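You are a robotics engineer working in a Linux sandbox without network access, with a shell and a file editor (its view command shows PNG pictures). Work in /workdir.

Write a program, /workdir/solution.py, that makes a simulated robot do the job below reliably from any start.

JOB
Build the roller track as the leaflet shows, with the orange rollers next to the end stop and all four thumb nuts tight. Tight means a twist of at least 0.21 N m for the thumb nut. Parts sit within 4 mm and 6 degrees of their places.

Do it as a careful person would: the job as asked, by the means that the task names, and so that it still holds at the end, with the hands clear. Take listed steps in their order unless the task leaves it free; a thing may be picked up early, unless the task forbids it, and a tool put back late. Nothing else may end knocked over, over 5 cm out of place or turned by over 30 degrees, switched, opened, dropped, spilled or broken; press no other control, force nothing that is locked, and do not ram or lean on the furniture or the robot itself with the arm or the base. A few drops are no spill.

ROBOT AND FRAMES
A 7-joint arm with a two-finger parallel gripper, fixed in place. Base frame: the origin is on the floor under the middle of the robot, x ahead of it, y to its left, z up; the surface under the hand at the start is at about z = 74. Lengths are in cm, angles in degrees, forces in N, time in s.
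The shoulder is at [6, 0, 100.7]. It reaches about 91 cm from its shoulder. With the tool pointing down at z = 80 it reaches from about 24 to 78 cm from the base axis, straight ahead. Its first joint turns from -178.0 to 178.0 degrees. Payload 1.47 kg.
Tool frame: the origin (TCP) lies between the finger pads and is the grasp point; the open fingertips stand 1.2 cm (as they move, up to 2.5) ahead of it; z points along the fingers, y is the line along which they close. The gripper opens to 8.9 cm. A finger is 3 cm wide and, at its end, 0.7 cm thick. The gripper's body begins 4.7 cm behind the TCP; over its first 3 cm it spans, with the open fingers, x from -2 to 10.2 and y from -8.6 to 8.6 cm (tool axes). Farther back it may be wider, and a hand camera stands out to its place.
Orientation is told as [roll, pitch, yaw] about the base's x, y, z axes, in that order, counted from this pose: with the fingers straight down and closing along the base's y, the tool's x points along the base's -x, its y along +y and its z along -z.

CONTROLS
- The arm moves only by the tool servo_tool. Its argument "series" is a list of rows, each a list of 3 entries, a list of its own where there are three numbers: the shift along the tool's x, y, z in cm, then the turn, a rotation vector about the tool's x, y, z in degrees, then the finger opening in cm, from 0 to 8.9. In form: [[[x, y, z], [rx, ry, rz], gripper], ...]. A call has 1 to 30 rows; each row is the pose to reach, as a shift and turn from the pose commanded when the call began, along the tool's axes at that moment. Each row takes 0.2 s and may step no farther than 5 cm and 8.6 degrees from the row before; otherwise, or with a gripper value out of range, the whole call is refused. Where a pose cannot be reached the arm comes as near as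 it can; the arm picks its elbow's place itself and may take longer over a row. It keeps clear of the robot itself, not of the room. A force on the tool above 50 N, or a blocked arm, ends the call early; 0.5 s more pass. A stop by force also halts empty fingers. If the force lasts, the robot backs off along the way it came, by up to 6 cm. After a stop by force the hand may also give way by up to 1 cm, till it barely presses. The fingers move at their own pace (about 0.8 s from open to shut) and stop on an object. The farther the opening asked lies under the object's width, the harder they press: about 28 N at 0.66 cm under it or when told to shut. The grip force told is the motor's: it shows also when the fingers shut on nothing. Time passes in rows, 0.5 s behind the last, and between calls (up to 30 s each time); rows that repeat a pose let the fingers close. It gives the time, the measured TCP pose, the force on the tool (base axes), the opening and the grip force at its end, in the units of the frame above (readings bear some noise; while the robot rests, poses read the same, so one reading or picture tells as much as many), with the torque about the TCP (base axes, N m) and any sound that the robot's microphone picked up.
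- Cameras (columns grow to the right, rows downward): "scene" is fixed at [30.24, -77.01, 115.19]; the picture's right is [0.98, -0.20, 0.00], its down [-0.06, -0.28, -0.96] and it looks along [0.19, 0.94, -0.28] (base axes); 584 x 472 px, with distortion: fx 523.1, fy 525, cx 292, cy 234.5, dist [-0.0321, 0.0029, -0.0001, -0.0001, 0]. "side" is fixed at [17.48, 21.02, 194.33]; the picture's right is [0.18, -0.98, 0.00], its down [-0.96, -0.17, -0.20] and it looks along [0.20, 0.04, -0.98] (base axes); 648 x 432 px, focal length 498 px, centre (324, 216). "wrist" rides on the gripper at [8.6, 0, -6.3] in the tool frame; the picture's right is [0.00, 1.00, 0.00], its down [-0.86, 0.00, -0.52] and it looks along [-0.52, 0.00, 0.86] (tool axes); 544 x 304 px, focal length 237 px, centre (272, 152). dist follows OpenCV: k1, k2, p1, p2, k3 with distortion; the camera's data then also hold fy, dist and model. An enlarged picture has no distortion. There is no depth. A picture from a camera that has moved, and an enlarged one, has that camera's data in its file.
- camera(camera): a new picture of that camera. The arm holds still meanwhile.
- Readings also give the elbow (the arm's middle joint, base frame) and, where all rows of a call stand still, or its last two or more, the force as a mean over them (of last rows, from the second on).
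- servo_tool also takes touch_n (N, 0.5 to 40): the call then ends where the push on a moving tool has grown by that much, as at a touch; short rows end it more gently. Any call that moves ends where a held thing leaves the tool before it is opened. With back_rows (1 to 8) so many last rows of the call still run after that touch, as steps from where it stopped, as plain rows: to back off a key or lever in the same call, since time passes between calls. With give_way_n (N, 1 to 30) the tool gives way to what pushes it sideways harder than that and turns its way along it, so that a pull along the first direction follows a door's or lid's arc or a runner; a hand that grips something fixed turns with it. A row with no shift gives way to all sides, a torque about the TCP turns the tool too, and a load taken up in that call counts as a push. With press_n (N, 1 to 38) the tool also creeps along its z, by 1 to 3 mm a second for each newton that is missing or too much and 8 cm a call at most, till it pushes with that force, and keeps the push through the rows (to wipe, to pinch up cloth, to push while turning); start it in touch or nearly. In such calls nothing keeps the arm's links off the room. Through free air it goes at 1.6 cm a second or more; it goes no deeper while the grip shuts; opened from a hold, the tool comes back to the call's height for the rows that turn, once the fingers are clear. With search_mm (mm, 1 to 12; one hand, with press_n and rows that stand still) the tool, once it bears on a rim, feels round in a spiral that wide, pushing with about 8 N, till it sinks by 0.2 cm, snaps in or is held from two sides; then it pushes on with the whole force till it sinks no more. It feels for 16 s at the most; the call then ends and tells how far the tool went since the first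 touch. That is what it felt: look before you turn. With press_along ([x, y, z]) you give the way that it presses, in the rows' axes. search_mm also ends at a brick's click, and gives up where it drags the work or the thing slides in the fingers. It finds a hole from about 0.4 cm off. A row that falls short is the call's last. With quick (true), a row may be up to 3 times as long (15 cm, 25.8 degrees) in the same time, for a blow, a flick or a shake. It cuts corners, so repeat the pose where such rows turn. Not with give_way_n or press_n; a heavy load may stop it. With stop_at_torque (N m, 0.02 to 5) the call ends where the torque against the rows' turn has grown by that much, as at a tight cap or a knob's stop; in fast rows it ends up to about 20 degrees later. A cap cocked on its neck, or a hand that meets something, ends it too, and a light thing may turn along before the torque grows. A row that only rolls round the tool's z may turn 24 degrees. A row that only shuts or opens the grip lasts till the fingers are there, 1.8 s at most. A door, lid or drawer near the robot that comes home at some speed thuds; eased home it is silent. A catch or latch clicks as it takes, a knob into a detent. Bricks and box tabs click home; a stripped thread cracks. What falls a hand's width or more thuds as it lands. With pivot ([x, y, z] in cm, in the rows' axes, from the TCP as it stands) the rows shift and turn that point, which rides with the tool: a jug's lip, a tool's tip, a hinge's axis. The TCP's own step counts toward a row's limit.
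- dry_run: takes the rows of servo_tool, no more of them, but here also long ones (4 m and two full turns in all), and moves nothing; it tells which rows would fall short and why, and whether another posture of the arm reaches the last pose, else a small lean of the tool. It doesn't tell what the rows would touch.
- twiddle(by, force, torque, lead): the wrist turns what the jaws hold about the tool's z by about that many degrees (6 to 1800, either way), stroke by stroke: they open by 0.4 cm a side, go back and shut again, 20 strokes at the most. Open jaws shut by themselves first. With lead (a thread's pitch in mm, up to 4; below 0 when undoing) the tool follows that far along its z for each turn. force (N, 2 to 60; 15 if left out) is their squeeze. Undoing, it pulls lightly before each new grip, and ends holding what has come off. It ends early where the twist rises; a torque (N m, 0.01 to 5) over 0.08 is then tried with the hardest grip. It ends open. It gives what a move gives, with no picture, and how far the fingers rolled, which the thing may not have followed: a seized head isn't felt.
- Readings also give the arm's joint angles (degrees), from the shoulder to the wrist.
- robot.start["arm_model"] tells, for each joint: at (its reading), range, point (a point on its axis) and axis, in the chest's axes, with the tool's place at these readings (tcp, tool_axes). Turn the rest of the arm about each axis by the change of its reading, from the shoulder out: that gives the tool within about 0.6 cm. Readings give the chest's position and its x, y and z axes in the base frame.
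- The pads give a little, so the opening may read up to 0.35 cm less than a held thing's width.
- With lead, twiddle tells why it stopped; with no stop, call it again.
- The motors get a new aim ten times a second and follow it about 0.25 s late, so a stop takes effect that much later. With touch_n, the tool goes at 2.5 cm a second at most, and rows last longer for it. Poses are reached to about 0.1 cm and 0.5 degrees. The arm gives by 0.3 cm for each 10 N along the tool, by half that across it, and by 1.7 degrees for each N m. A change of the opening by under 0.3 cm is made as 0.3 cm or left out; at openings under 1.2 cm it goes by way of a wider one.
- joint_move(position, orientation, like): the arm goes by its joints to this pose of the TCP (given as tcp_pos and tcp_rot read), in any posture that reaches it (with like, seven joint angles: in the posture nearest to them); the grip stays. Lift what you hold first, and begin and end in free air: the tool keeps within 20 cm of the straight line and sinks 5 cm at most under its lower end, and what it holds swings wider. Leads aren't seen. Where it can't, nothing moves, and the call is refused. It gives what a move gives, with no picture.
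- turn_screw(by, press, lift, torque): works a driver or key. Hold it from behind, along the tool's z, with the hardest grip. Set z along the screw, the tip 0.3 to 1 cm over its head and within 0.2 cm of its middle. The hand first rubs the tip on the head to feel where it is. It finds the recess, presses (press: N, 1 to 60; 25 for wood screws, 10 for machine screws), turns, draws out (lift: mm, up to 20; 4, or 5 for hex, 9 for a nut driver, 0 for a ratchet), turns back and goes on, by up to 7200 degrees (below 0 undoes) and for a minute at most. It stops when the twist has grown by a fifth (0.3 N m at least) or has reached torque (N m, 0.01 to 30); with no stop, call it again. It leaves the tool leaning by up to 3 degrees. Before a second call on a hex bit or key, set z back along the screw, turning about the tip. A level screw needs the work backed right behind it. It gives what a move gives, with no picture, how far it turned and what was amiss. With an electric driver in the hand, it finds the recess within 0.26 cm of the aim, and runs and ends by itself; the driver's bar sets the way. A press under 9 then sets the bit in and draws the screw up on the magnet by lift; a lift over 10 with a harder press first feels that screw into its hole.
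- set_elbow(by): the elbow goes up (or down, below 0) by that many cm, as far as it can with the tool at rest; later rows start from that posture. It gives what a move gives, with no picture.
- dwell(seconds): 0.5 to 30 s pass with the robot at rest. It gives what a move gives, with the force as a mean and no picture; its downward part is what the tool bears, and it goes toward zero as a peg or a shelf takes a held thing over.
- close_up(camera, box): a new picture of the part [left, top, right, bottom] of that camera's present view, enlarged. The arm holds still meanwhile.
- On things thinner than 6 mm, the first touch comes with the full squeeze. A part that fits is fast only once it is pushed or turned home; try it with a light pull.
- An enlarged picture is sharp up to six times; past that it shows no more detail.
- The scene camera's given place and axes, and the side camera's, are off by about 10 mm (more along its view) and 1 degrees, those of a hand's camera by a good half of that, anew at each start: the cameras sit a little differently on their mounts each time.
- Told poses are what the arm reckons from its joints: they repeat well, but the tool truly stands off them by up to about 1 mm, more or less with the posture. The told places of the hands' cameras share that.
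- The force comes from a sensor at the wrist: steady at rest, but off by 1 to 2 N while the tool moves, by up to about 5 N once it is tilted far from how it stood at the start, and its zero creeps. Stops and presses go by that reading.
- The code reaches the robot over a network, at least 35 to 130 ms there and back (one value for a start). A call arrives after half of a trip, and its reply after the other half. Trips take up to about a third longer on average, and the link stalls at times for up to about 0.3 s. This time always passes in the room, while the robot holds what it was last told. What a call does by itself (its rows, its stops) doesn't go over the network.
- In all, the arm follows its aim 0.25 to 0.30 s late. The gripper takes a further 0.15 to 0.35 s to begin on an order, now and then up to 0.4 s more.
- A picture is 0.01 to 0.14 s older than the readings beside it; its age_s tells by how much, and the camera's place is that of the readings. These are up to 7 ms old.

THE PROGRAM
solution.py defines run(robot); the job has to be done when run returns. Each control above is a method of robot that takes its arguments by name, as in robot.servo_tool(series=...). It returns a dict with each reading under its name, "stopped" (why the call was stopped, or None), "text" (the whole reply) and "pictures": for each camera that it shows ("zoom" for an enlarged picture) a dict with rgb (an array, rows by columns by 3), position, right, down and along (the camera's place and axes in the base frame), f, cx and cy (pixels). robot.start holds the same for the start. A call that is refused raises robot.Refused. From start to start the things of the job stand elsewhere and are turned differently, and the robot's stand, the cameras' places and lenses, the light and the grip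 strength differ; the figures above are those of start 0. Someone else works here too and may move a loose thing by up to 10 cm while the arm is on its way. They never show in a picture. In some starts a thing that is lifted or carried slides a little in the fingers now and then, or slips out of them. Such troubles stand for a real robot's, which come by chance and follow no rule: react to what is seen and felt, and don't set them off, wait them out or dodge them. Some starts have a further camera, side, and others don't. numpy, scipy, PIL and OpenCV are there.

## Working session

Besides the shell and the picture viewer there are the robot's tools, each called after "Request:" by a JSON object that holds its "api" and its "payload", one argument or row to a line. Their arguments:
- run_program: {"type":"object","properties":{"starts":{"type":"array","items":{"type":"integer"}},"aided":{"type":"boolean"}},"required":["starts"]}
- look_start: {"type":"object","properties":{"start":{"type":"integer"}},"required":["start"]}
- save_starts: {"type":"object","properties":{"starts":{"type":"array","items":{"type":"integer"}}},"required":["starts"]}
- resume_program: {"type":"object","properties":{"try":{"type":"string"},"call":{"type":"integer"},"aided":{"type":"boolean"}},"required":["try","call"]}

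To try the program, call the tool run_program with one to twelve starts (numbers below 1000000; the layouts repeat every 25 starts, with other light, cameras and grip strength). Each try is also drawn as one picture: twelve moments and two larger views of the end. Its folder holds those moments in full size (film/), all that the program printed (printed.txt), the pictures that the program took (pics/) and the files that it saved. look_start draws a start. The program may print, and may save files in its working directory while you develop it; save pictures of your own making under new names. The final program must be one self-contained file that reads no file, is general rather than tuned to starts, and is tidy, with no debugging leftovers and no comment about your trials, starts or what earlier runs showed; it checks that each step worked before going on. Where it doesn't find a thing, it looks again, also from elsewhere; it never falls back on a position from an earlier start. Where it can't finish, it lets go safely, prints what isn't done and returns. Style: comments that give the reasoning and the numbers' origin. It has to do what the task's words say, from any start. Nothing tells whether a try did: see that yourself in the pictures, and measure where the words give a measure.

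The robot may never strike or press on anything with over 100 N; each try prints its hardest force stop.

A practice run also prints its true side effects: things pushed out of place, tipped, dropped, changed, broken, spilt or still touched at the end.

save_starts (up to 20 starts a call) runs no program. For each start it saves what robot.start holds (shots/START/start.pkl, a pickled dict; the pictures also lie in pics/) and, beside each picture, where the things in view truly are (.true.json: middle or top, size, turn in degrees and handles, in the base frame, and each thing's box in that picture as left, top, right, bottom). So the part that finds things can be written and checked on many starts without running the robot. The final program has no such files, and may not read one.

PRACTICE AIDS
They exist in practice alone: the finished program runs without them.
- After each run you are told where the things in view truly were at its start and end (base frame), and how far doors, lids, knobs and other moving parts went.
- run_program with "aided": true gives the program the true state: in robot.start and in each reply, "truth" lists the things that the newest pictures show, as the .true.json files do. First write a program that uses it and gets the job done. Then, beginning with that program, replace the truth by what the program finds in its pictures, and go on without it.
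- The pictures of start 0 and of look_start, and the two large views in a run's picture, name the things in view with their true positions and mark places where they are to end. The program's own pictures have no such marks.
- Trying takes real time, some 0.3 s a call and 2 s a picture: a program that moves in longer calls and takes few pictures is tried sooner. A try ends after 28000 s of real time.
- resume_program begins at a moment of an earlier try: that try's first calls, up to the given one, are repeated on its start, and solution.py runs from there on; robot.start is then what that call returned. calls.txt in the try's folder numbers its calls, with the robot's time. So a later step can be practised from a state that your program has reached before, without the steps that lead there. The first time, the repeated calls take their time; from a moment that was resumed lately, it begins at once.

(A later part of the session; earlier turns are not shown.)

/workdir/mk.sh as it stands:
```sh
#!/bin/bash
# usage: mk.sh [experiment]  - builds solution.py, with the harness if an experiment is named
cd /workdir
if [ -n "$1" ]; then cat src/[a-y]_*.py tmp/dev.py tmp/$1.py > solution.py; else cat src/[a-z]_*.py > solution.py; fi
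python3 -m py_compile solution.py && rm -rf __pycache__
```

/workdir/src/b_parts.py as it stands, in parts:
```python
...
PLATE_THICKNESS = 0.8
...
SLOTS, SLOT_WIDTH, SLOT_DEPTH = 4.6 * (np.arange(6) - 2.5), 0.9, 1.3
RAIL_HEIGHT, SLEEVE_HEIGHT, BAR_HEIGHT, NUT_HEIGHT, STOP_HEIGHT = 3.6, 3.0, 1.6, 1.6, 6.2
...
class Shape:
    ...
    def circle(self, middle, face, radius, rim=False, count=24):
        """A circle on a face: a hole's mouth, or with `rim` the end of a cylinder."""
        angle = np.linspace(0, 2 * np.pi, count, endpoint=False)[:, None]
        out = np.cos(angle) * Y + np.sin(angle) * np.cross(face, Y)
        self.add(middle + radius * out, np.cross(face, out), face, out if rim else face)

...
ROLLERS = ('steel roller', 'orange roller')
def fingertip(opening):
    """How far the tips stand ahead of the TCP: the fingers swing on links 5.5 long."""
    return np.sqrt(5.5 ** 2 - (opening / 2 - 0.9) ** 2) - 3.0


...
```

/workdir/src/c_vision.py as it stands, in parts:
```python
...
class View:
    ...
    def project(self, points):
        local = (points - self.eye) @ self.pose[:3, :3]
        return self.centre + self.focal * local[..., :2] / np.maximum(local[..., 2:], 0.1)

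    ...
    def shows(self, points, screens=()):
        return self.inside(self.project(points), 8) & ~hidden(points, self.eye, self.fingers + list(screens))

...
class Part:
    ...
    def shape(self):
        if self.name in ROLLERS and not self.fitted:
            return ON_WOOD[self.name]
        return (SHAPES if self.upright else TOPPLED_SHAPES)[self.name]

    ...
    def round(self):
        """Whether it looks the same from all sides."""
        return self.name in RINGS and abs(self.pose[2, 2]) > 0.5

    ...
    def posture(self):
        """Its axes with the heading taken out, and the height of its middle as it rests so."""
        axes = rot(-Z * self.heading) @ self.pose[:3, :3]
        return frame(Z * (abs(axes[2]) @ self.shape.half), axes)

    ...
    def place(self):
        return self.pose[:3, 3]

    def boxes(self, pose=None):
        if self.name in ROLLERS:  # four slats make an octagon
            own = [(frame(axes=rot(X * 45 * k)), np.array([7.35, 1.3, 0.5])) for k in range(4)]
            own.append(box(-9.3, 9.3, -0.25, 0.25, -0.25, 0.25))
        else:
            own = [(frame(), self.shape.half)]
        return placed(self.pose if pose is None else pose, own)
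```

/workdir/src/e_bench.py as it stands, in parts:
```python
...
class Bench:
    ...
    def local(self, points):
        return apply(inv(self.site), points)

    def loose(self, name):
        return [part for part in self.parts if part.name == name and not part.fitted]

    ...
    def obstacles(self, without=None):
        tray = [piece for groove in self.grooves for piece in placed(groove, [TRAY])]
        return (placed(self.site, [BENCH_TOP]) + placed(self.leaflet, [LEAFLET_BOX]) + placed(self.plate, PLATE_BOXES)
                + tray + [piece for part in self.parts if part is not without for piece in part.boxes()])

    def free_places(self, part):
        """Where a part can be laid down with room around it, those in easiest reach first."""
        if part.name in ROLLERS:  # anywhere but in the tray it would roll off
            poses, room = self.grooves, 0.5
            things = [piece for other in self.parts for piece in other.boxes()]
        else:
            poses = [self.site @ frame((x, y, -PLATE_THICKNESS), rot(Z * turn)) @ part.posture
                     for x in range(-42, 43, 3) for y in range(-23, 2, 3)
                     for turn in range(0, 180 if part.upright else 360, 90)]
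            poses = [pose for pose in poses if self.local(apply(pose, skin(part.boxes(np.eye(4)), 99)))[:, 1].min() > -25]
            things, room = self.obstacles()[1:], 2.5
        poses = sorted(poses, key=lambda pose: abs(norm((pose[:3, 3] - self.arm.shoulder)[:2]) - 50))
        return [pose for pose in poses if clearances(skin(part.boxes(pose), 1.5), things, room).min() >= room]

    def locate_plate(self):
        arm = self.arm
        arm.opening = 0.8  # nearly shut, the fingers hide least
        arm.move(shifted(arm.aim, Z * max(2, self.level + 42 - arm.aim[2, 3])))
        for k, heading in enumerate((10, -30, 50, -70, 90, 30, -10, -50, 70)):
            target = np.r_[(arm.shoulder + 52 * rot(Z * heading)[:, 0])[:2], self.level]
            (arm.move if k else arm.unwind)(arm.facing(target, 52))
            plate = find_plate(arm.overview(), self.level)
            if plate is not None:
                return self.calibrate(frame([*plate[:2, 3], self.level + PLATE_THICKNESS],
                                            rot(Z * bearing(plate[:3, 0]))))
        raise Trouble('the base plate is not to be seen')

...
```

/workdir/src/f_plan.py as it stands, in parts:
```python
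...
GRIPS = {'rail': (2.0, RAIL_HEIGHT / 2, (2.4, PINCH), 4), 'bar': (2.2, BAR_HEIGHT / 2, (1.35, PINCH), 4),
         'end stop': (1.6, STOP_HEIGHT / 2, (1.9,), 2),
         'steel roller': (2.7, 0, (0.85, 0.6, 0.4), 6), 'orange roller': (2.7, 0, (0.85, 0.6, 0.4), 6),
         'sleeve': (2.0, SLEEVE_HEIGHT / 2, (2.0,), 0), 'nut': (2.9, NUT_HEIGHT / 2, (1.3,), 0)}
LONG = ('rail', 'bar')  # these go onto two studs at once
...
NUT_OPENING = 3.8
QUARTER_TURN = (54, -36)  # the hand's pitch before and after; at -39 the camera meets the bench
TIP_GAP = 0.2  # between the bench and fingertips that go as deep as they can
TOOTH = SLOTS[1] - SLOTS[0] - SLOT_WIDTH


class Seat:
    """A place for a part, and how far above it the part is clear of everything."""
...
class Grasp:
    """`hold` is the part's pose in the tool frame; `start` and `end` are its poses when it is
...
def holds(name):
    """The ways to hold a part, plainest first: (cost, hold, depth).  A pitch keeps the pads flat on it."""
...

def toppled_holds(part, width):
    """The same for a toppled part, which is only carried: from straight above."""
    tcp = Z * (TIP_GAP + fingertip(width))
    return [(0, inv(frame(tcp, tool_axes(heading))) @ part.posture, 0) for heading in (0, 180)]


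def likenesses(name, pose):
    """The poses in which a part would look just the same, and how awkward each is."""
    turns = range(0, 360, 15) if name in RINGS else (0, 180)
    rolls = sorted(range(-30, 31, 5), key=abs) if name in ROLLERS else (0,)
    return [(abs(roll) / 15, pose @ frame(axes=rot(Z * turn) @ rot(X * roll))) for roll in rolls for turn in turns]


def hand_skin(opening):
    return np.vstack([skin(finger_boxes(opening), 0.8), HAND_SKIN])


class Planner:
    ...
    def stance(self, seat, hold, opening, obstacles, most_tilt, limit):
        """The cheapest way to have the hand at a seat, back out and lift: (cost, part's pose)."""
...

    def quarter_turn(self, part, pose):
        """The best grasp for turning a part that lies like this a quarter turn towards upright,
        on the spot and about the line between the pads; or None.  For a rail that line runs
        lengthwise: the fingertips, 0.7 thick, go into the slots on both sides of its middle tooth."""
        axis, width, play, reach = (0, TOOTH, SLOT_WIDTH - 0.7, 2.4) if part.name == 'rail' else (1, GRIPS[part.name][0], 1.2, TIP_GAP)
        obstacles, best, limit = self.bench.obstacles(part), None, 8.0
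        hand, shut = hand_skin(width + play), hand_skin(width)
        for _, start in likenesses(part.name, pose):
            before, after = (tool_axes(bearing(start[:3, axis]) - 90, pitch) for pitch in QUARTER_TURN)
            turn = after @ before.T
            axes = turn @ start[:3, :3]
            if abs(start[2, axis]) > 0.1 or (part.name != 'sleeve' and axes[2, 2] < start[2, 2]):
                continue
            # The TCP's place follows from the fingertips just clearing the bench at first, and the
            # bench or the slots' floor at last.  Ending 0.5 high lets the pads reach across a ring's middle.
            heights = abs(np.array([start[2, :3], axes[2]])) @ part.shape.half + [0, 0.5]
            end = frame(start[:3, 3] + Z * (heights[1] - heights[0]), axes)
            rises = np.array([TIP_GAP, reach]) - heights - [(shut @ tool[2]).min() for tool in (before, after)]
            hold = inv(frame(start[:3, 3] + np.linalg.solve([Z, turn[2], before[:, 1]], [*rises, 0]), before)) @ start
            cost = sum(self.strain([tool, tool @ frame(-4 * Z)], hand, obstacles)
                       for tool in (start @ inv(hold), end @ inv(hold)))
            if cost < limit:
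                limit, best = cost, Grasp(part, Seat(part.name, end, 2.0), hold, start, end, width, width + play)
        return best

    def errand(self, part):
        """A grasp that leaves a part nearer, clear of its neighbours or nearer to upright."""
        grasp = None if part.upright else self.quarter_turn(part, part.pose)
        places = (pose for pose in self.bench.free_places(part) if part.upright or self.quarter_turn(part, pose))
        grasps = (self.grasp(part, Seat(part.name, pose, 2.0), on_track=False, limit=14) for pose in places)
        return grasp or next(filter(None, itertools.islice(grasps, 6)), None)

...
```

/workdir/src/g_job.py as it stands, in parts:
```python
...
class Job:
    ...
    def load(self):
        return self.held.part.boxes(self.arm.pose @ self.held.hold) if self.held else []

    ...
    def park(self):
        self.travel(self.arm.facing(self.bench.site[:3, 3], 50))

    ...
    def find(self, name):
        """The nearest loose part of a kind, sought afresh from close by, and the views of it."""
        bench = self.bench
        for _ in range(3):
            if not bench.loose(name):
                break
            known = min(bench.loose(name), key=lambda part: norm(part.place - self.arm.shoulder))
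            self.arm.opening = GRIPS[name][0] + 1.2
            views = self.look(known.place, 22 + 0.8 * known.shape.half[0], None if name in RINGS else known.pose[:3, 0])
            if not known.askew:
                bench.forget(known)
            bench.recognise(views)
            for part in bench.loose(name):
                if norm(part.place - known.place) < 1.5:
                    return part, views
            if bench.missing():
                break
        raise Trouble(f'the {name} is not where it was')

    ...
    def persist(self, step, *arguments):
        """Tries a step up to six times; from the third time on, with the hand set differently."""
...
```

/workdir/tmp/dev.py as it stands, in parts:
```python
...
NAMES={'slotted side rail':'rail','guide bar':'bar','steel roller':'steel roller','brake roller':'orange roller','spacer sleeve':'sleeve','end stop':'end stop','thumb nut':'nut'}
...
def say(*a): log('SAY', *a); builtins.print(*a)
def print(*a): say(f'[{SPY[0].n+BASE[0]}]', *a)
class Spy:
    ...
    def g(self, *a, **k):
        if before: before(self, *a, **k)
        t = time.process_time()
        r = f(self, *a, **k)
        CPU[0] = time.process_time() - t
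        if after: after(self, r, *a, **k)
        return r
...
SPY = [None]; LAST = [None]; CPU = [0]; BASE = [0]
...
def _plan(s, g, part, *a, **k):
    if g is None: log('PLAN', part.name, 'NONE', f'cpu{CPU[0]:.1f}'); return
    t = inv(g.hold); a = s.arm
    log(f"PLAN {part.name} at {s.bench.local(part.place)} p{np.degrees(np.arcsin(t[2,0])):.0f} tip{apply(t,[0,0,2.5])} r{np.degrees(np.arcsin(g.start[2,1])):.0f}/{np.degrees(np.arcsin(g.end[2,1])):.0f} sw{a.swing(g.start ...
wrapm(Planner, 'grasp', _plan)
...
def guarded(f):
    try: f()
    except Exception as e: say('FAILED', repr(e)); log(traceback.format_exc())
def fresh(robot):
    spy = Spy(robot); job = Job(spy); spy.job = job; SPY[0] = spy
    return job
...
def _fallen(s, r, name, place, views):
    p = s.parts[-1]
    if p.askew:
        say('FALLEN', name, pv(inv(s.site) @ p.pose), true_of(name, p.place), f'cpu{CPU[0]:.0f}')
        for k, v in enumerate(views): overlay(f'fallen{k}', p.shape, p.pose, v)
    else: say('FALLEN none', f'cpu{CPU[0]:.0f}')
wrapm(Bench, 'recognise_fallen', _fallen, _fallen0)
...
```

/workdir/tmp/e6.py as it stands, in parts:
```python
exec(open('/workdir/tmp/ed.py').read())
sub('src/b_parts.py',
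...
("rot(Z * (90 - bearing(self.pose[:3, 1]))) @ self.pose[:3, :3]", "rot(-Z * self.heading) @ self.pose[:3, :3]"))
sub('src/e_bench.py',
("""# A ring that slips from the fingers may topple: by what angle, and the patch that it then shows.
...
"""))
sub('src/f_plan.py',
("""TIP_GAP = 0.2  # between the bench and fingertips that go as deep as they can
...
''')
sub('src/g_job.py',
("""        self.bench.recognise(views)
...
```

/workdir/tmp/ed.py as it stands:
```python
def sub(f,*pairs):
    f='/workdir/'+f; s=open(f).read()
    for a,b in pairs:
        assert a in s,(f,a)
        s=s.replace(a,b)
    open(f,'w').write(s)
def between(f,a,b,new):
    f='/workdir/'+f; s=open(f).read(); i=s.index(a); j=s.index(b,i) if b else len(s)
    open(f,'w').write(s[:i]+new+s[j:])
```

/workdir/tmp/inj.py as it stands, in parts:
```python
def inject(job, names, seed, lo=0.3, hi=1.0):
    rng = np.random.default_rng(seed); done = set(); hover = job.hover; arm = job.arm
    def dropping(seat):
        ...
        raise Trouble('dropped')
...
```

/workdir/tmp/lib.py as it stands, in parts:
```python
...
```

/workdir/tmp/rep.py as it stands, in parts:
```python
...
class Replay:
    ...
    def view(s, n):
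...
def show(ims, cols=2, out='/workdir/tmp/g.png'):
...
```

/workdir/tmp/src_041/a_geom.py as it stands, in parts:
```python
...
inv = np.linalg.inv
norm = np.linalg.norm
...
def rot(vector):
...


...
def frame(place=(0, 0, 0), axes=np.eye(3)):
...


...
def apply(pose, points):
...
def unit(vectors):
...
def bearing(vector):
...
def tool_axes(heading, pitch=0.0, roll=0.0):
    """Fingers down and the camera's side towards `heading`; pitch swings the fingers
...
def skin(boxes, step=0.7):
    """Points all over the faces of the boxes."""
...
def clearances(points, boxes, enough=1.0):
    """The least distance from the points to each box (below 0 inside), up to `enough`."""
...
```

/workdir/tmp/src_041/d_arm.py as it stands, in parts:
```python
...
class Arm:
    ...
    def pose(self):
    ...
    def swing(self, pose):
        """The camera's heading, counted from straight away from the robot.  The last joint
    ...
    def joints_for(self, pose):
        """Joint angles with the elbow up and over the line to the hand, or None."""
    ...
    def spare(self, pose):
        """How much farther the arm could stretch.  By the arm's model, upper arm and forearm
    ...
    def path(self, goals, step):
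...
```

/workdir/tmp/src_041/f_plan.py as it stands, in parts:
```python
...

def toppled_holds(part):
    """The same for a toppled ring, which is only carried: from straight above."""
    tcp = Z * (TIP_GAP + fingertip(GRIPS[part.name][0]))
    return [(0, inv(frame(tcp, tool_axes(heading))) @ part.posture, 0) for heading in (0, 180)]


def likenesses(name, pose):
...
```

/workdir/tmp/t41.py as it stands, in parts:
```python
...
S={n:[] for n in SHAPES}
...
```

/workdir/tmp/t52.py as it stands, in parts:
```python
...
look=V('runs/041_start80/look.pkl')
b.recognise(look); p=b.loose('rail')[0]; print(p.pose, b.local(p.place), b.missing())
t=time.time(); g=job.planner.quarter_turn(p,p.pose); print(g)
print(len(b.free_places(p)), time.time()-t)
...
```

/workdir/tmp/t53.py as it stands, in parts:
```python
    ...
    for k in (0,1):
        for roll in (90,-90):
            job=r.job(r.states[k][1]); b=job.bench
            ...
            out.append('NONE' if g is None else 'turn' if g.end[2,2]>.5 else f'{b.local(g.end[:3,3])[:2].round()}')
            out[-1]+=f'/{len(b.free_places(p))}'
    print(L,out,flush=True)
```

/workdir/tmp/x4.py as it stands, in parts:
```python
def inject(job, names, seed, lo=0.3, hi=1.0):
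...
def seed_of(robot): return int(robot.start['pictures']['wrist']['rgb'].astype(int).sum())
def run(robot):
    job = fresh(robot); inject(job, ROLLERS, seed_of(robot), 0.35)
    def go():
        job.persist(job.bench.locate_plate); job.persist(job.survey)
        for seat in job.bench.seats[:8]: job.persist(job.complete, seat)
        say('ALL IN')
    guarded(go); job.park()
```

```bash
cd /workdir; cat > tmp/t54.py <<'E'
exec(open('/workdir/tmp/rep.py').read())
import time
runs={}
for d in sorted(glob.glob('/workdir/runs/03[378]_start*')): runs[int(d.split('start')[1])%25]=os.path.basename(d)
st=Planner.strain; S=[]
def strain(s,tools,hand,ob):
    r=st(s,tools,hand,ob); t=tools[0]; j=s.arm.joints_for(t)
    S.append('#' if r<4 else 'r' if s.arm.spare(t)<0.3 else 's' if abs(s.arm.swing(t))>140 else 'j' if j is None else 'w' if j[5]<=22 else 'c'); return r
Planner.strain=strain
for L,run in sorted(runs.items()):
    r=Replay(run); out=[]
    for k in (1,):
        job=r.job(r.states[k][1]); b=job.bench
        p=min(b.loose('rail'),key=lambda p:norm(p.place-job.arm.shoulder))
        p.pose=frame(np.r_[p.place[:2],b.level+1],p.pose[:3,:3]@rot(X*90))
        for QUARTER_TURN in ((40,-50),(46,-44),(54,-36),(62,-28)):
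            s=''
            for turn in (0,):
                for y in (-5,-1,3):
                    S.clear(); job.planner.quarter_turn(p,b.plate@frame((-4.5,y,0),rot(Z*turn))@p.posture); s+=''.join(S)+' '
                s+=' '
            out.append(s)
    print(f'{L:2}',np.round(b.plate[:2,3]),'|'.join(out),flush=True)
E
python3 tmp/t54.py; python3 - <<'E'
import pickle
s=pickle.load(open('/workdir/shots/0/start.pkl','rb')); print(s['arm_model'])
E
```

```text
 0 [51. 31.] wr wr wr  |wc wr wr  |wc wc wr  |w# w# wc  
 1 [69. -4.] wr wr wr  |wr wr wr  |wr wr wr  |wc wr wr  
 2 [69. -9.] wr wr wr  |wr wr wr  |wr wr wr  |wc wr wr  
 3 [74.  6.] wr wr wr  |wr wr wr  |wr wr wr  |wr wr wr  
 4 [ 68. -14.] wr wr wr  |wr wr wr  |wr wr wr  |wr wr wr  
 5 [64. -9.] wr wr wr  |wr wr wr  |wc wr wr  |w# wc wr  
 6 [68.  1.] wr wr wr  |wr wr wr  |wr wr wr  |wc wr wr  
 7 [51. 31.] wr wr wr  |wc wr wr  |wc wc wr  |w# w# wc  
 8 [64.  1.] wr wr wr  |wr wr wr  |wc wr wr  |w# wc wr  
 9 [63. -9.] wr wr wr  |wr wr wr  |wc wr wr  |w# wc wr  
10 [59.  6.] wc wr wr  |#c wr wr  |jc wc wr  |j# w# wc  
11 [ 58. -14.] wc wr wr  |#c wr wr  |jc wc wr  |j# w# wc  
{'at': [44.96, 2.4, 1.39, 97.25, -0.12, 80.43, -133.49], 'range': [[-175.0, 175.0], [-116.0, 118.0], [-175.0, 175.0], [-3.0, 181.0], [-175.0, 175.0], [-95.0, 178.0], [-175.0, 175.0]], 'point': [[6.0, 0.0, 0.0], [6.0, 0.0, 0.0], [6.87, 0.87, 29.27], [10.49, 4.66, 29.05], [34.7, 30.03, 30.95], [34.7, 30.03, 30.95], [39.94, 35.51, 21.24]], 'axis': [[0.0, 0.0, 1.0], [-0.7066, 0.7076, 0.0], [0.0296, 0.0296, 0.9991], [-0.7235, 0.6904, 0.001], [0.6805, 0.7133, -0.1677], [-0.7237, 0.6901, -0.001], [-0.0002, -0.0017, -1.0]], 'slides': [False, False, False, False, False, False, False], 'tcp': [39.94, 35.49, 6.26], 'tool_axes': [[-1.0, 0.0027,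 0.0002], [0.0027, 1.0, -0.0017], [-0.0002, -0.0017, -1.0]]}
```

```bash
cd /workdir; cat > tmp/t55.py <<'E'
exec(open('/workdir/tmp/rep.py').read())
import time
runs={}
for d in sorted(glob.glob('/workdir/runs/03[378]_start*')): runs[int(d.split('start')[1])%25]=os.path.basename(d)
ims=[]
for L,run in sorted(runs.items()):
    r=Replay(run); job=r.job(r.states[0][1]); b=job.bench
    im=np.full((240,480,3),255,np.uint8)
    def px(p): q=b.local(p); return np.c_[(q[...,0]+60)*4,(30-q[...,1])*4].astype(np.int32)
    for bx in b.obstacles()[1:]:
        cv2.polylines(im,[cv2.convexHull(px(skin([bx],99)))],True,(0,0,0),1)
    for p in b.loose('rail'): cv2.fillConvexPoly(im,cv2.convexHull(px(skin(p.boxes(),99))),(60,90,200))
    s=job.arm.shoulder
    for R in (40,50,60,70): cv2.circle(im,tuple(px(s[None])[0]),R*4,(200,200,200),1)
    cv2.putText(im,str(L),(5,20),0,0.7,(255,0,0),2); cv2.rectangle(im,(0,0),(479,239),(255,0,0),1); ims.append(im)
show(ims,3)
E
python3 tmp/t55.py
```

```text
(no output)
```

View /workdir/tmp/g.png

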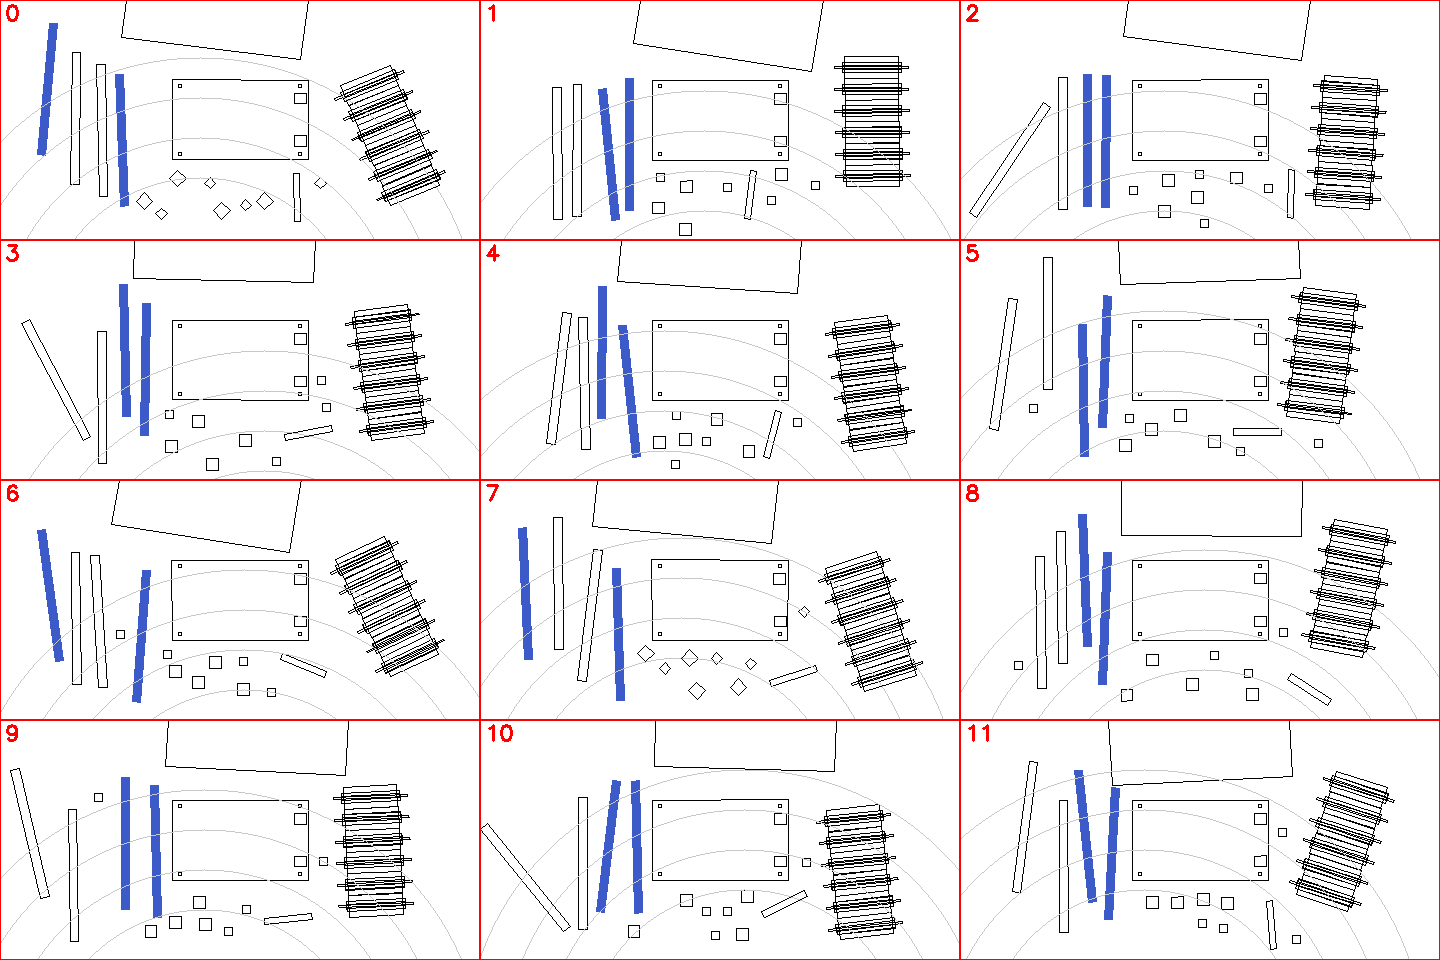

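```bash
cd /workdir; cat > tmp/t56.py <<'E'
exec(open('/workdir/tmp/rep.py').read())
import time
runs={}
for d in sorted(glob.glob('/workdir/runs/03[378]_start*')): runs[int(d.split('start')[1])%25]=os.path.basename(d)
st=Planner.strain; S=[]
def strain(s,tools,hand,ob):
    r=st(s,tools,hand,ob); t=tools[0]; j=s.arm.joints_for(t)
    S.append('#' if r<4 else 'r' if s.arm.spare(t)<0.3 else 's' if abs(s.arm.swing(t))>140 else 'j' if j is None else 'w' if j[5]<=22 else 'c'); return r
Planner.strain=strain
from collections import Counter
for L,run in sorted(runs.items()):
    r=Replay(run)
    for k in (0,1):
        out=[]
        job=r.job(r.states[k][1]); b=job.bench
        p=min(b.loose('rail'),key=lambda p:norm(p.place-job.arm.shoulder))
        p.pose=frame(np.r_[p.place[:2],b.level+1],p.pose[:3,:3]@rot(X*90))
        poses=[b.site@frame((x,y,-0.8),rot(Z*t))@p.posture for x in np.arange(-42,43,1.5) for y in range(-23,8,3) for t in range(0,360,90)]
        poses=[q for q in poses if b.local(apply(q,skin(p.boxes(np.eye(4)),99)))[:,1].min()>-25]
        things=b.obstacles(p)[1:]
        poses=[q for q in poses if clearances(skin(p.boxes(q),1.5),things,0.7).min()>=0.7]
        for QUARTER_TURN in ((46,-44),(54,-36),(62,-28)):
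            c=Counter()
            for q in poses:
                S.clear(); job.planner.quarter_turn(p,q); c[''.join(S)]+=1
            out.append(f"{c['##']}/{sum(v for k,v in c.items() if k[0]=='#')}/{sum(v for k,v in c.items() if k[1]=='#')}")
        print(f'{L:2}',k,len(poses),' | '.join(out),flush=True)
E
timeout 570 python3 tmp/t56.py
```

```text
 0 0 32 11/13/24 | 13/15/25 | 7/7/25
 0 1 32 11/13/24 | 13/15/25 | 7/7/25
 1 0 80 0/19/33 | 1/16/27 | 12/16/43
 1 1 120 0/29/46 | 1/26/45 | 14/24/67
 2 0 32 0/0/12 | 0/0/16 | 0/0/18
 2 1 80 3/16/34 | 4/14/42 | 4/8/49
 3 0 38 0/9/3 | 7/10/12 | 10/10/16
 3 1 74 0/15/15 | 7/16/24 | 10/16/27
 4 0 48 0/4/24 | 0/0/27 | 0/0/28
 4 1 76 9/21/41 | 10/20/46 | 8/11/48
 5 0 66 13/18/43 | 12/15/44 | 8/10/43
 5 1 108 26/39/68 | 28/36/74 | 20/23/76
 6 0 40 3/11/15 | 7/11/17 | 11/11/24
 6 1 40 3/11/15 | 7/11/17 | 11/11/24
 7 0 38 18/20/29 | 18/21/29 | 10/12/24
 7 1 38 18/20/29 | 19/22/29 | 10/12/24
 8 0 30 0/1/10 | 0/1/13 | 1/1/17
 8 1 30 0/1/10 | 0/1/13 | 1/1/17
 9 0 46 4/12/26 | 6/10/33 | 9/9/39
 9 1 50 4/12/27 | 6/10/35 | 9/9/41
10 0 26 0/4/4 | 0/0/5 | 0/0/11
10 1 90 0/10/27 | 0/10/38 | 3/6/49
11 0 16 0/0/10 | 2/2/10 | 1/1/11
11 1 68 14/26/52 | 20/32/52 | 20/27/55
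```

```bash
cd /workdir; cat > tmp/e7.py <<'E'
exec(open('/workdir/tmp/ed.py').read())
between('src/e_bench.py', "    def free_places", "    def locate_plate", '''    def free_places(self, part):
        """Where a part can be laid down with room around it, those in easiest reach first."""
        if part.name in ROLLERS:  # anywhere but in the tray it would roll off
            poses, room = self.grooves, 0.5
            things = [piece for other in self.parts for piece in other.boxes()]
        else:
            poses = [self.site @ frame((x, y, -PLATE_THICKNESS), rot(Z * turn)) @ part.posture
                     for x in range(-42, 43, 2) for y in range(-23, 5, 3)
                     for turn in range(0, 180 if part.upright else 360, 90)]
            poses = [pose for pose in poses if self.local(apply(pose, skin(part.boxes(np.eye(4)), 99)))[:, 1].min() > -25]
            things, room = self.obstacles()[1:], 2.5
            if part.name == 'rail' and not part.upright:  # the lane that it came from may be all the room there is
                things, room = self.obstacles(part)[1:], 0.7
        poses = sorted(poses, key=lambda pose: abs(norm((pose[:3, 3] - self.arm.shoulder)[:2]) - 50))
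        return [pose for pose in poses if clearances(skin(part.boxes(pose), 1.5), things, room).min() >= room]

''')
between('src/f_plan.py', "    def quarter_turn", "    def errand", '''    def quarter_turn(self, part, pose):
        """The best grasp for turning a part that lies like this a quarter turn towards upright,
        on the spot and about the line between the pads; or None."""
        axis, width, play, pitches, floor = QUARTER_TURNS[part.name]
        obstacles, best, limit = self.bench.obstacles(part), None, 8.0
        hand, shut = hand_skin(width + play), hand_skin(width)
        for pitch, (_, start) in itertools.product(pitches, likenesses(part.name, pose)):
            before, after = (tool_axes(bearing(start[:3, axis]) - 90, angle) for angle in (pitch, pitch - 90))
            turn = after @ before.T
            axes = turn @ start[:3, :3]
            if abs(start[2, axis]) > 0.1 or (part.name != 'sleeve' and axes[2, 2] < start[2, 2]):
                continue
            # The TCP's place follows from how low the fingertips may go before and after.  Ending
            # 0.5 high lets the pads reach that much further, across a ring's middle.
            heights = abs(np.array([start[2, :3], axes[2]])) @ part.shape.half + [0, 0.5]
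            end = frame(start[:3, 3] + Z * (heights[1] - heights[0]), axes)
            rises = TIP_GAP + np.array([0, floor]) - heights - [(shut @ tool[2]).min() for tool in (before, after)]
            hold = inv(frame(start[:3, 3] + np.linalg.solve([Z, turn[2], before[:, 1]], [*rises, 0]), before)) @ start
            cost = sum(self.strain([tool, tool @ frame(-4 * Z)], hand, obstacles)
                       for tool in (start @ inv(hold), end @ inv(hold)))
            if cost < limit:
                limit, best = cost, Grasp(part, Seat(part.name, end, 2.0), hold, start, end, width, width + play)
        return best

''')
sub('src/f_plan.py',
("""QUARTER_TURN = (54, -36)  # the hand's pitch before and after; at -39 the camera meets the bench
""", ""),
("""TOOTH = SLOTS[1] - SLOTS[0] - SLOT_WIDTH
""", """# To stand a toppled part up: its axis and width between the pads; how much wider they may open;
# the hand's pitches to start from (90 further on, at -39, the camera would meet the bench); and
# how high the fingertips then have to stay.  A rail has to turn about its length, so it is held
# by its middle tooth: the fingertips, 0.7 thick, just fit the slots.
QUARTER_TURNS = {'sleeve': (1, 2.0, 1.2, (54,), 0), 'nut': (1, 2.9, 1.2, (54,), 0),
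                 'rail': (0, SLOTS[1] - SLOTS[0] - SLOT_WIDTH, SLOT_WIDTH - 0.7, (54, 46, 62), RAIL_HEIGHT - SLOT_DEPTH)}
"""))
sub('src/g_job.py',
('''        """The nearest loose part of a kind, sought afresh from close by, and the views of it."""''',
 '''        """The nearest loose part of a kind, sought afresh from close by, and the views of it.  One
        that lies askew is in the way, so it comes first; a toppled one needs room, so it comes last."""'''),
("key=lambda part: norm(part.place - self.arm.shoulder))", "key=lambda part: (not part.askew, not part.upright, norm(part.place - self.arm.shoulder)))"))
E
python3 tmp/e7.py; sed -i 's/for k in (0,1):/for k in (1,):/; s/for roll in (90,-90):/for which,roll in ((0,90),(0,-90),(1,90),(1,-90)):/' tmp/t53.py
python3 - <<'E'
s=open('/workdir/tmp/t53.py').read()
s=s.replace("p=min(b.loose('rail'),key=lambda p:norm(p.place-job.arm.shoulder))","p=b.loose('rail')[0]\n            if which: p.pose=min(r.job(r.states[0][1]).bench.loose('rail'),key=lambda p:norm(p.place-job.arm.shoulder)).pose")
s=s.replace("f'/{len(b.free_places(p))}'","f'/{time.time()-t:.0f}s'")
open('/workdir/tmp/t53.py','w').write(s)
E
timeout 570 python3 tmp/t53.py
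```

```text
0 ['NONE/2s', 'NONE/2s', '[-20.  -2.]/2s', '[-28.  -2.]/2s']
1 ['[ 32. -23.]/1s', '[ 32. -23.]/1s', '[ 32. -23.]/1s', '[ 32. -23.]/1s']
2 ['[-28.  -5.]/1s', '[-24.  -5.]/1s', '[-28.  -5.]/1s', '[-24.  -5.]/1s']
3 ['NONE/1s', 'NONE/1s', '[ 28. -23.]/1s', '[ 28. -23.]/1s']
4 ['turn/1s', 'NONE/2s', 'NONE/2s', 'NONE/2s']
5 ['turn/1s', 'turn/1s', '[-42. -20.]/1s', '[-42. -20.]/1s']
6 ['NONE/1s', 'NONE/1s', '[ 32. -23.]/1s', '[ 32. -23.]/1s']
7 ['[-42. -23.]/2s', '[-24.  -5.]/1s', '[-42. -23.]/2s', '[-24.  -5.]/2s']
8 ['NONE/1s', 'NONE/1s', 'NONE/1s', 'NONE/1s']
9 ['[ 30. -23.]/1s', '[ 30. -23.]/1s', 'NONE/1s', 'NONE/1s']
10 ['[-20.  -2.]/1s', '[-20.  -2.]/1s', '[-20.  -2.]/1s', 'NONE/2s']
11 ['turn/1s', 'turn/1s', '[-28.  -5.]/1s', '[-28.  -5.]/1s']
```

```bash
cd /workdir; cat > tmp/t57.py <<'E'
exec(open('/workdir/tmp/rep.py').read())
runs={}
for d in sorted(glob.glob('/workdir/runs/03[378]_start*')): runs[int(d.split('start')[1])%25]=os.path.basename(d)
ims=[]
for L,run in sorted(runs.items()):
    r=Replay(run); n=r.states[0][1]; job=r.job(n); b=job.bench
    ks=[k for k in sorted(r.pics) if k<=n][-24:]
    u,w=np.meshgrid(np.arange(-75,75,0.3),np.arange(20,-40,-0.3)); P=apply(b.site,np.dstack([u,w,np.full(u.shape,-0.8)]))
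    tot=np.zeros(u.shape+(3,)); W=np.zeros(u.shape)
    for k in ks:
        v=r.view(k); px=v.project(P); wt=v.shows(P.reshape(-1,3)).reshape(u.shape)*unit(v.eye-P)[...,2]**8
        tot+=wt[...,None]*cv2.remap(v.rgb,px.astype(np.float32),None,cv2.INTER_LINEAR); W+=wt
    im=(tot/np.maximum(W,1e-9)[...,None]).astype(np.uint8)
    cv2.rectangle(im,(int(15/.3),0),(int(135/.3),int(45/.3)),(0,255,0),1); cv2.putText(im,str(L),(5,20),0,0.7,(255,0,0),2); ims.append(im)
show(ims,3)
E
python3 tmp/t57.py
```

```text
(no output)
```

View /workdir/tmp/g.png

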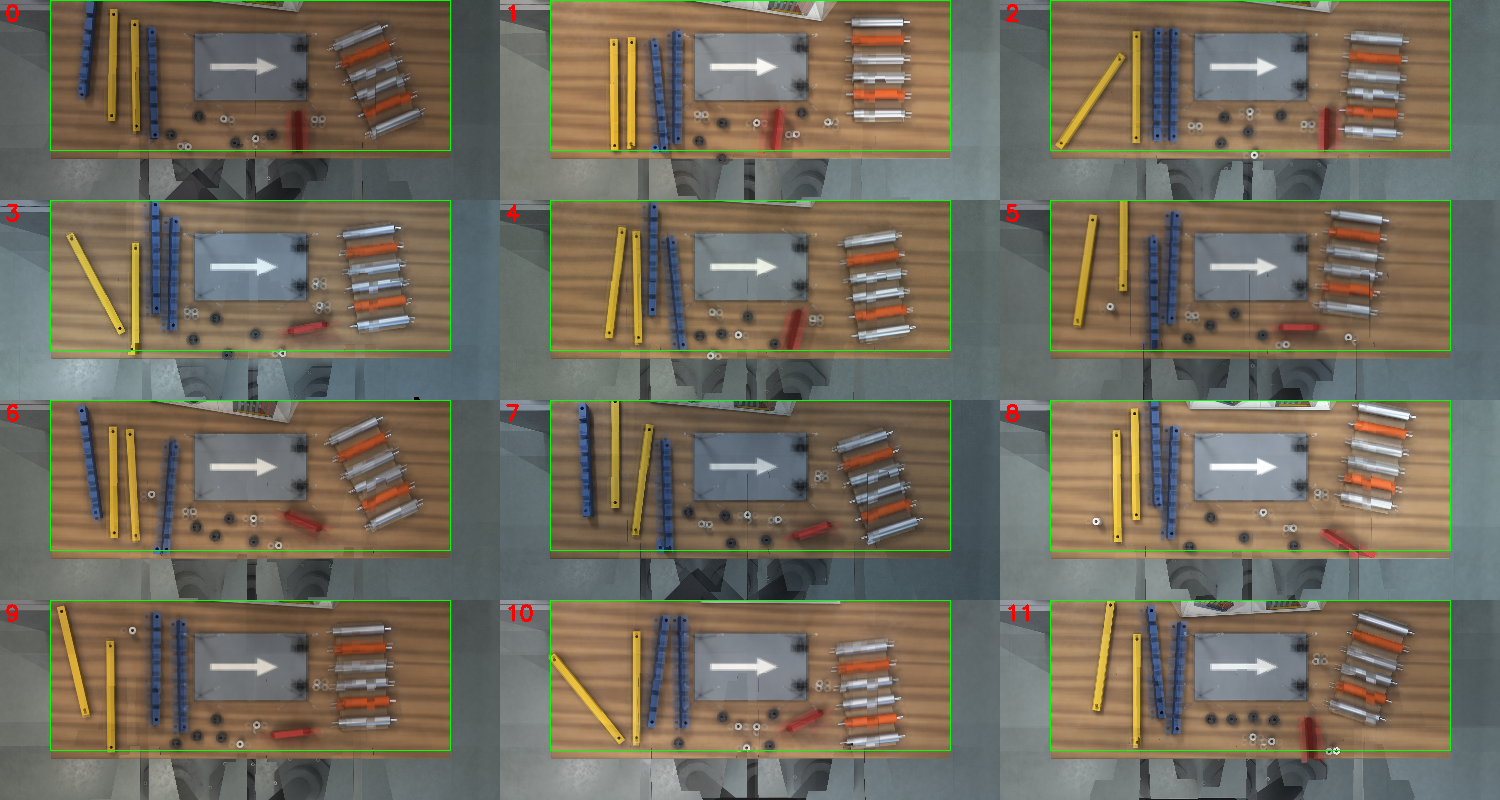

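```bash
cd /workdir; cat > tmp/e8.py <<'E'
exec(open('/workdir/tmp/ed.py').read())
sub('src/f_plan.py',
("""'nut': (2.9, NUT_HEIGHT / 2, (1.3,), 0)}""", """'nut': (2.9, NUT_HEIGHT / 2, (1.3,), 0),
         'toppled rail': (RAIL_HEIGHT, 1.0, (1.75,), 4)}"""),
('''def toppled_holds(part, width):
    """The same for a toppled part, which is only carried: from straight above."""
    tcp = Z * (TIP_GAP + fingertip(width))
''', '''def toppled_holds(part):
    """The same for a toppled part, which is only carried.  A ring is taken from straight above."""
    if part.name == 'rail':
        return [(cost, hold @ frame(axes=part.posture[:3, :3]), depth) for cost, hold, depth in holds('toppled rail')]
    tcp = Z * (TIP_GAP + fingertip(GRIPS[part.name][0]))
'''),
("toppled_holds(part, width)", "toppled_holds(part)"))
E
python3 tmp/e8.py; sed -i "s/out\[-1\]+=f'\/{time.time()-t:.0f}s'/out[-1]+=f'\/{time.time()-t:.0f}s\/{sum(job.planner.quarter_turn(p,q) is not None for q in b.free_places(p)) if g is None else \"\"}'/" tmp/t53.py; timeout 570 python3 tmp/t53.py
```

```text
0 ['[-20.  -2.]/2s/', '[-28.  -2.]/2s/', '[-20.  -2.]/2s/', '[-28.  -2.]/2s/']
1 ['[ 32. -23.]/1s/', '[ 32. -23.]/1s/', '[ 32. -23.]/1s/', '[ 32. -23.]/1s/']
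2 ['[-28.  -5.]/1s/', '[-24.  -5.]/1s/', '[-28.  -5.]/1s/', '[-24.  -5.]/1s/']
3 ['[ 28. -23.]/1s/', '[ 28. -23.]/1s/', 'NONE/4s/8', 'NONE/4s/8']
4 ['turn/1s/', '[-24.  -5.]/1s/', '[-28.  -5.]/1s/', '[-24.  -5.]/1s/']
5 ['turn/1s/', 'turn/1s/', '[-42. -20.]/1s/', '[-42. -20.]/1s/']
6 ['[ 32. -23.]/1s/', '[ 32. -23.]/1s/', 'NONE/5s/8', 'NONE/6s/8']
7 ['[-42. -23.]/2s/', '[-24.  -5.]/2s/', '[-42. -23.]/2s/', '[-24.  -5.]/1s/']
8 ['[ 42. -17.]/1s/', '[ 42. -17.]/1s/', 'NONE/2s/1', 'NONE/2s/1']
9 ['[ 30. -23.]/2s/', '[ 30. -23.]/2s/', '[ 30. -23.]/1s/', '[ 30. -23.]/1s/']
10 ['[-20.  -2.]/1s/', 'NONE/2s/3', '[-20.  -2.]/1s/', 'NONE/2s/3']
11 ['turn/1s/', 'turn/1s/', 'NONE/2s/18', 'NONE/4s/18']
```

```bash
cd /workdir; sed -i "s/(RAIL_HEIGHT, 1.0, (1.75,), 4)/(RAIL_HEIGHT, 1.0, (1.75, 1.0), 4)/" src/f_plan.py; cat >> tmp/t53.py <<'E'
st=Planner.strain; S=[]
def strain(s,tools,hand,ob):
    r=st(s,tools,hand,ob); t=tools[0]; j=s.arm.joints_for(t)
    S.append('#' if r<14 else 'r' if min(map(s.arm.spare,tools))<0.3 else 's' if abs(s.arm.swing(t))>140 else 'j' if j is None else 'w' if j[5]<=22 else 'c%d'%np.min([clearances(apply(t,hand),ob) for t in tools],0).argmin()); return r
Planner.strain=strain
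from collections import Counter
for L in (3,6,8,11):
    r=Replay(runs[L]); job=r.job(r.states[1][1]); b=job.bench; p=b.loose('rail')[0]
    p.pose=min(r.job(r.states[0][1]).bench.loose('rail'),key=lambda p:norm(p.place-job.arm.shoulder)).pose
    p.pose=frame(np.r_[p.place[:2],b.level+1],p.pose[:3,:3]@rot(X*90)); S.clear()
    for c,h,d in toppled_holds(p): job.planner.stance(Seat('rail',p.pose,3.3),h,4.2,b.obstacles(p),0,14)
    print(L,b.local(p.place),Counter(S))
E
timeout 570 python3 tmp/t53.py
```

```text
0 ['[-30.  -5.]/2s/', '[-28.  -2.]/2s/', '[-30.  -5.]/2s/', '[-28.  -2.]/2s/']
1 ['[ 32. -23.]/1s/', '[ 32. -23.]/1s/', '[ 32. -23.]/1s/', '[ 32. -23.]/1s/']
2 ['[-28.  -5.]/2s/', '[-24.  -5.]/2s/', '[-28.  -5.]/3s/', '[-24.  -5.]/2s/']
3 ['[ 28. -23.]/2s/', '[ 28. -23.]/1s/', 'NONE/9s/8', 'NONE/8s/8']
4 ['turn/1s/', '[-24.  -5.]/2s/', '[-28.  -5.]/2s/', '[-24.  -5.]/1s/']
5 ['turn/1s/', 'turn/1s/', '[-42. -20.]/1s/', '[-42. -20.]/1s/']
6 ['[ 32. -23.]/2s/', '[ 32. -23.]/2s/', 'NONE/8s/8', 'NONE/9s/8']
7 ['[-42. -23.]/3s/', '[-24.  -5.]/1s/', '[-42. -23.]/3s/', '[-24.  -5.]/2s/']
8 ['[ 42. -17.]/2s/', '[ 42. -17.]/1s/', 'NONE/2s/1', 'NONE/2s/1']
9 ['[ 30. -23.]/2s/', '[ 30. -23.]/2s/', '[ 30. -23.]/1s/', '[ 30. -23.]/1s/']
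10 ['[-20.  -2.]/1s/', 'NONE/2s/3', '[-20.  -2.]/1s/', 'NONE/2s/3']
11 ['turn/1s/', 'turn/1s/', 'NONE/3s/18', 'NONE/4s/18']
3 [-23.61  -2.36   0.2 ] Counter({'r': 208, 's': 71, 'j': 1})
6 [-24.61  -9.07   0.2 ] Counter({'r': 143, 's': 121, 'j': 12, 'c0': 4})
8 [-23.77  -4.66   0.2 ] Counter({'r': 140, 's': 123, 'j': 11, 'c0': 6})
11 [-21.99  -3.44   0.2 ] Counter({'s': 138, 'r': 99, 'j': 31, 'c0': 12})
```

```bash
cd /workdir; cat > tmp/e9.py <<'E'
exec(open('/workdir/tmp/ed.py').read())
between('src/f_plan.py', "def toppled_holds", "def likenesses", '''def toppled_holds(part):
    """The same for a toppled part, which is only carried.  A ring is taken from straight above."""
    if part.name == 'rail':
        ways = holds('toppled rail')
    else:
        ways = [(0, inv(frame(Z * (TIP_GAP + fingertip(GRIPS[part.name][0]) - part.posture[2, 3]), tool_axes(0))), 0)]
    return [(cost, hold @ frame(axes=rot(Z * turn) @ part.posture[:3, :3]), depth) for cost, hold, depth in ways for turn in (0, 180)]


''')
E
python3 tmp/e9.py; timeout 570 python3 tmp/t53.py
```

```text
0 ['[-30.  -5.]/2s/', '[-28.  -2.]/3s/', '[-30.  -5.]/1s/', '[-28.  -2.]/3s/']
1 ['[ 32. -23.]/1s/', '[ 32. -23.]/1s/', '[ 32. -23.]/1s/', '[ 32. -23.]/2s/']
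2 ['[-28.  -5.]/4s/', '[-24.  -5.]/1s/', '[-28.  -5.]/3s/', '[-24.  -5.]/1s/']
3 ['[ 28. -23.]/2s/', '[ 28. -23.]/2s/', '[ 28. -23.]/1s/', '[ 28. -23.]/1s/']
4 ['turn/1s/', '[-24.  -5.]/2s/', '[-28.  -5.]/3s/', '[-24.  -5.]/1s/']
5 ['turn/1s/', 'turn/1s/', '[-42. -20.]/2s/', '[-42. -20.]/2s/']
6 ['[ 32. -23.]/2s/', '[ 32. -23.]/4s/', '[ 32. -23.]/3s/', '[ 32. -23.]/2s/']
7 ['[-42. -23.]/8s/', '[-24.  -5.]/1s/', '[-42. -23.]/7s/', '[-24.  -5.]/2s/']
8 ['[ 42. -17.]/1s/', '[ 42. -17.]/2s/', '[ 42. -17.]/2s/', '[ 42. -17.]/2s/']
9 ['[ 30. -23.]/1s/', '[ 30. -23.]/2s/', '[ 30. -23.]/2s/', '[ 30. -23.]/3s/']
10 ['[-20.  -2.]/2s/', '[-20.  -2.]/1s/', '[-20.  -2.]/2s/', 'NONE/5s/3']
11 ['turn/1s/', 'turn/1s/', '[-28.  -5.]/3s/', '[-30.  -5.]/2s/']
3 [-23.61  -2.36   0.2 ] Counter({'r': 416, 's': 72, '#': 52, 'w': 19, 'j': 1})
6 [-24.61  -9.07   0.2 ] Counter({'r': 286, 's': 137, '#': 84, 'w': 37, 'j': 12, 'c0': 4})
8 [-23.77  -4.66   0.2 ] Counter({'r': 280, 's': 140, '#': 77, 'w': 40, 'j': 11, 'c56': 6, 'c0': 6})
11 [-21.99  -3.44   0.2 ] Counter({'r': 198, 's': 181, '#': 74, 'w': 53, 'j': 31, 'c0': 15, 'c5': 7, 'c1': 1})
```

```bash
cd /workdir; python3 - <<'E'
s=open('tmp/inj.py').read()+'''
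def run(robot):
    job = fresh(robot); inject(job, ('rail',), seed_of(robot), 0.1, 0.8)
    def go():
        job.persist(job.bench.locate_plate); job.persist(job.survey)
        for seat in job.bench.seats[:2]: job.persist(job.complete, seat)
        say('ALL IN')
    guarded(go); job.park()
'''
open('tmp/x4.py','w').write(s)
d=open('tmp/dev.py').read()
d=d.replace("np.arcsin(g.start[2,1])","np.arcsin(np.clip(g.start[2,1],-1,1))").replace("np.arcsin(g.end[2,1])","np.arcsin(np.clip(g.end[2,1],-1,1))")
d=d.replace("    else: say('FALLEN none', f'cpu{CPU[0]:.0f}')","    else: say('FALLEN none', f'cpu{CPU[0]:.0f}', [(s.local(t['centre']), t['yaw'], t['tilt']) for t in SPY[0].truth or [] if NAMES.get(t['name']) == name and all(norm(np.array(t['centre']) - p.place) > 0.7 for p in s.parts)])")
open('tmp/dev.py','w').write(d)
E
./mk.sh x4
```

```text
(no output)
```

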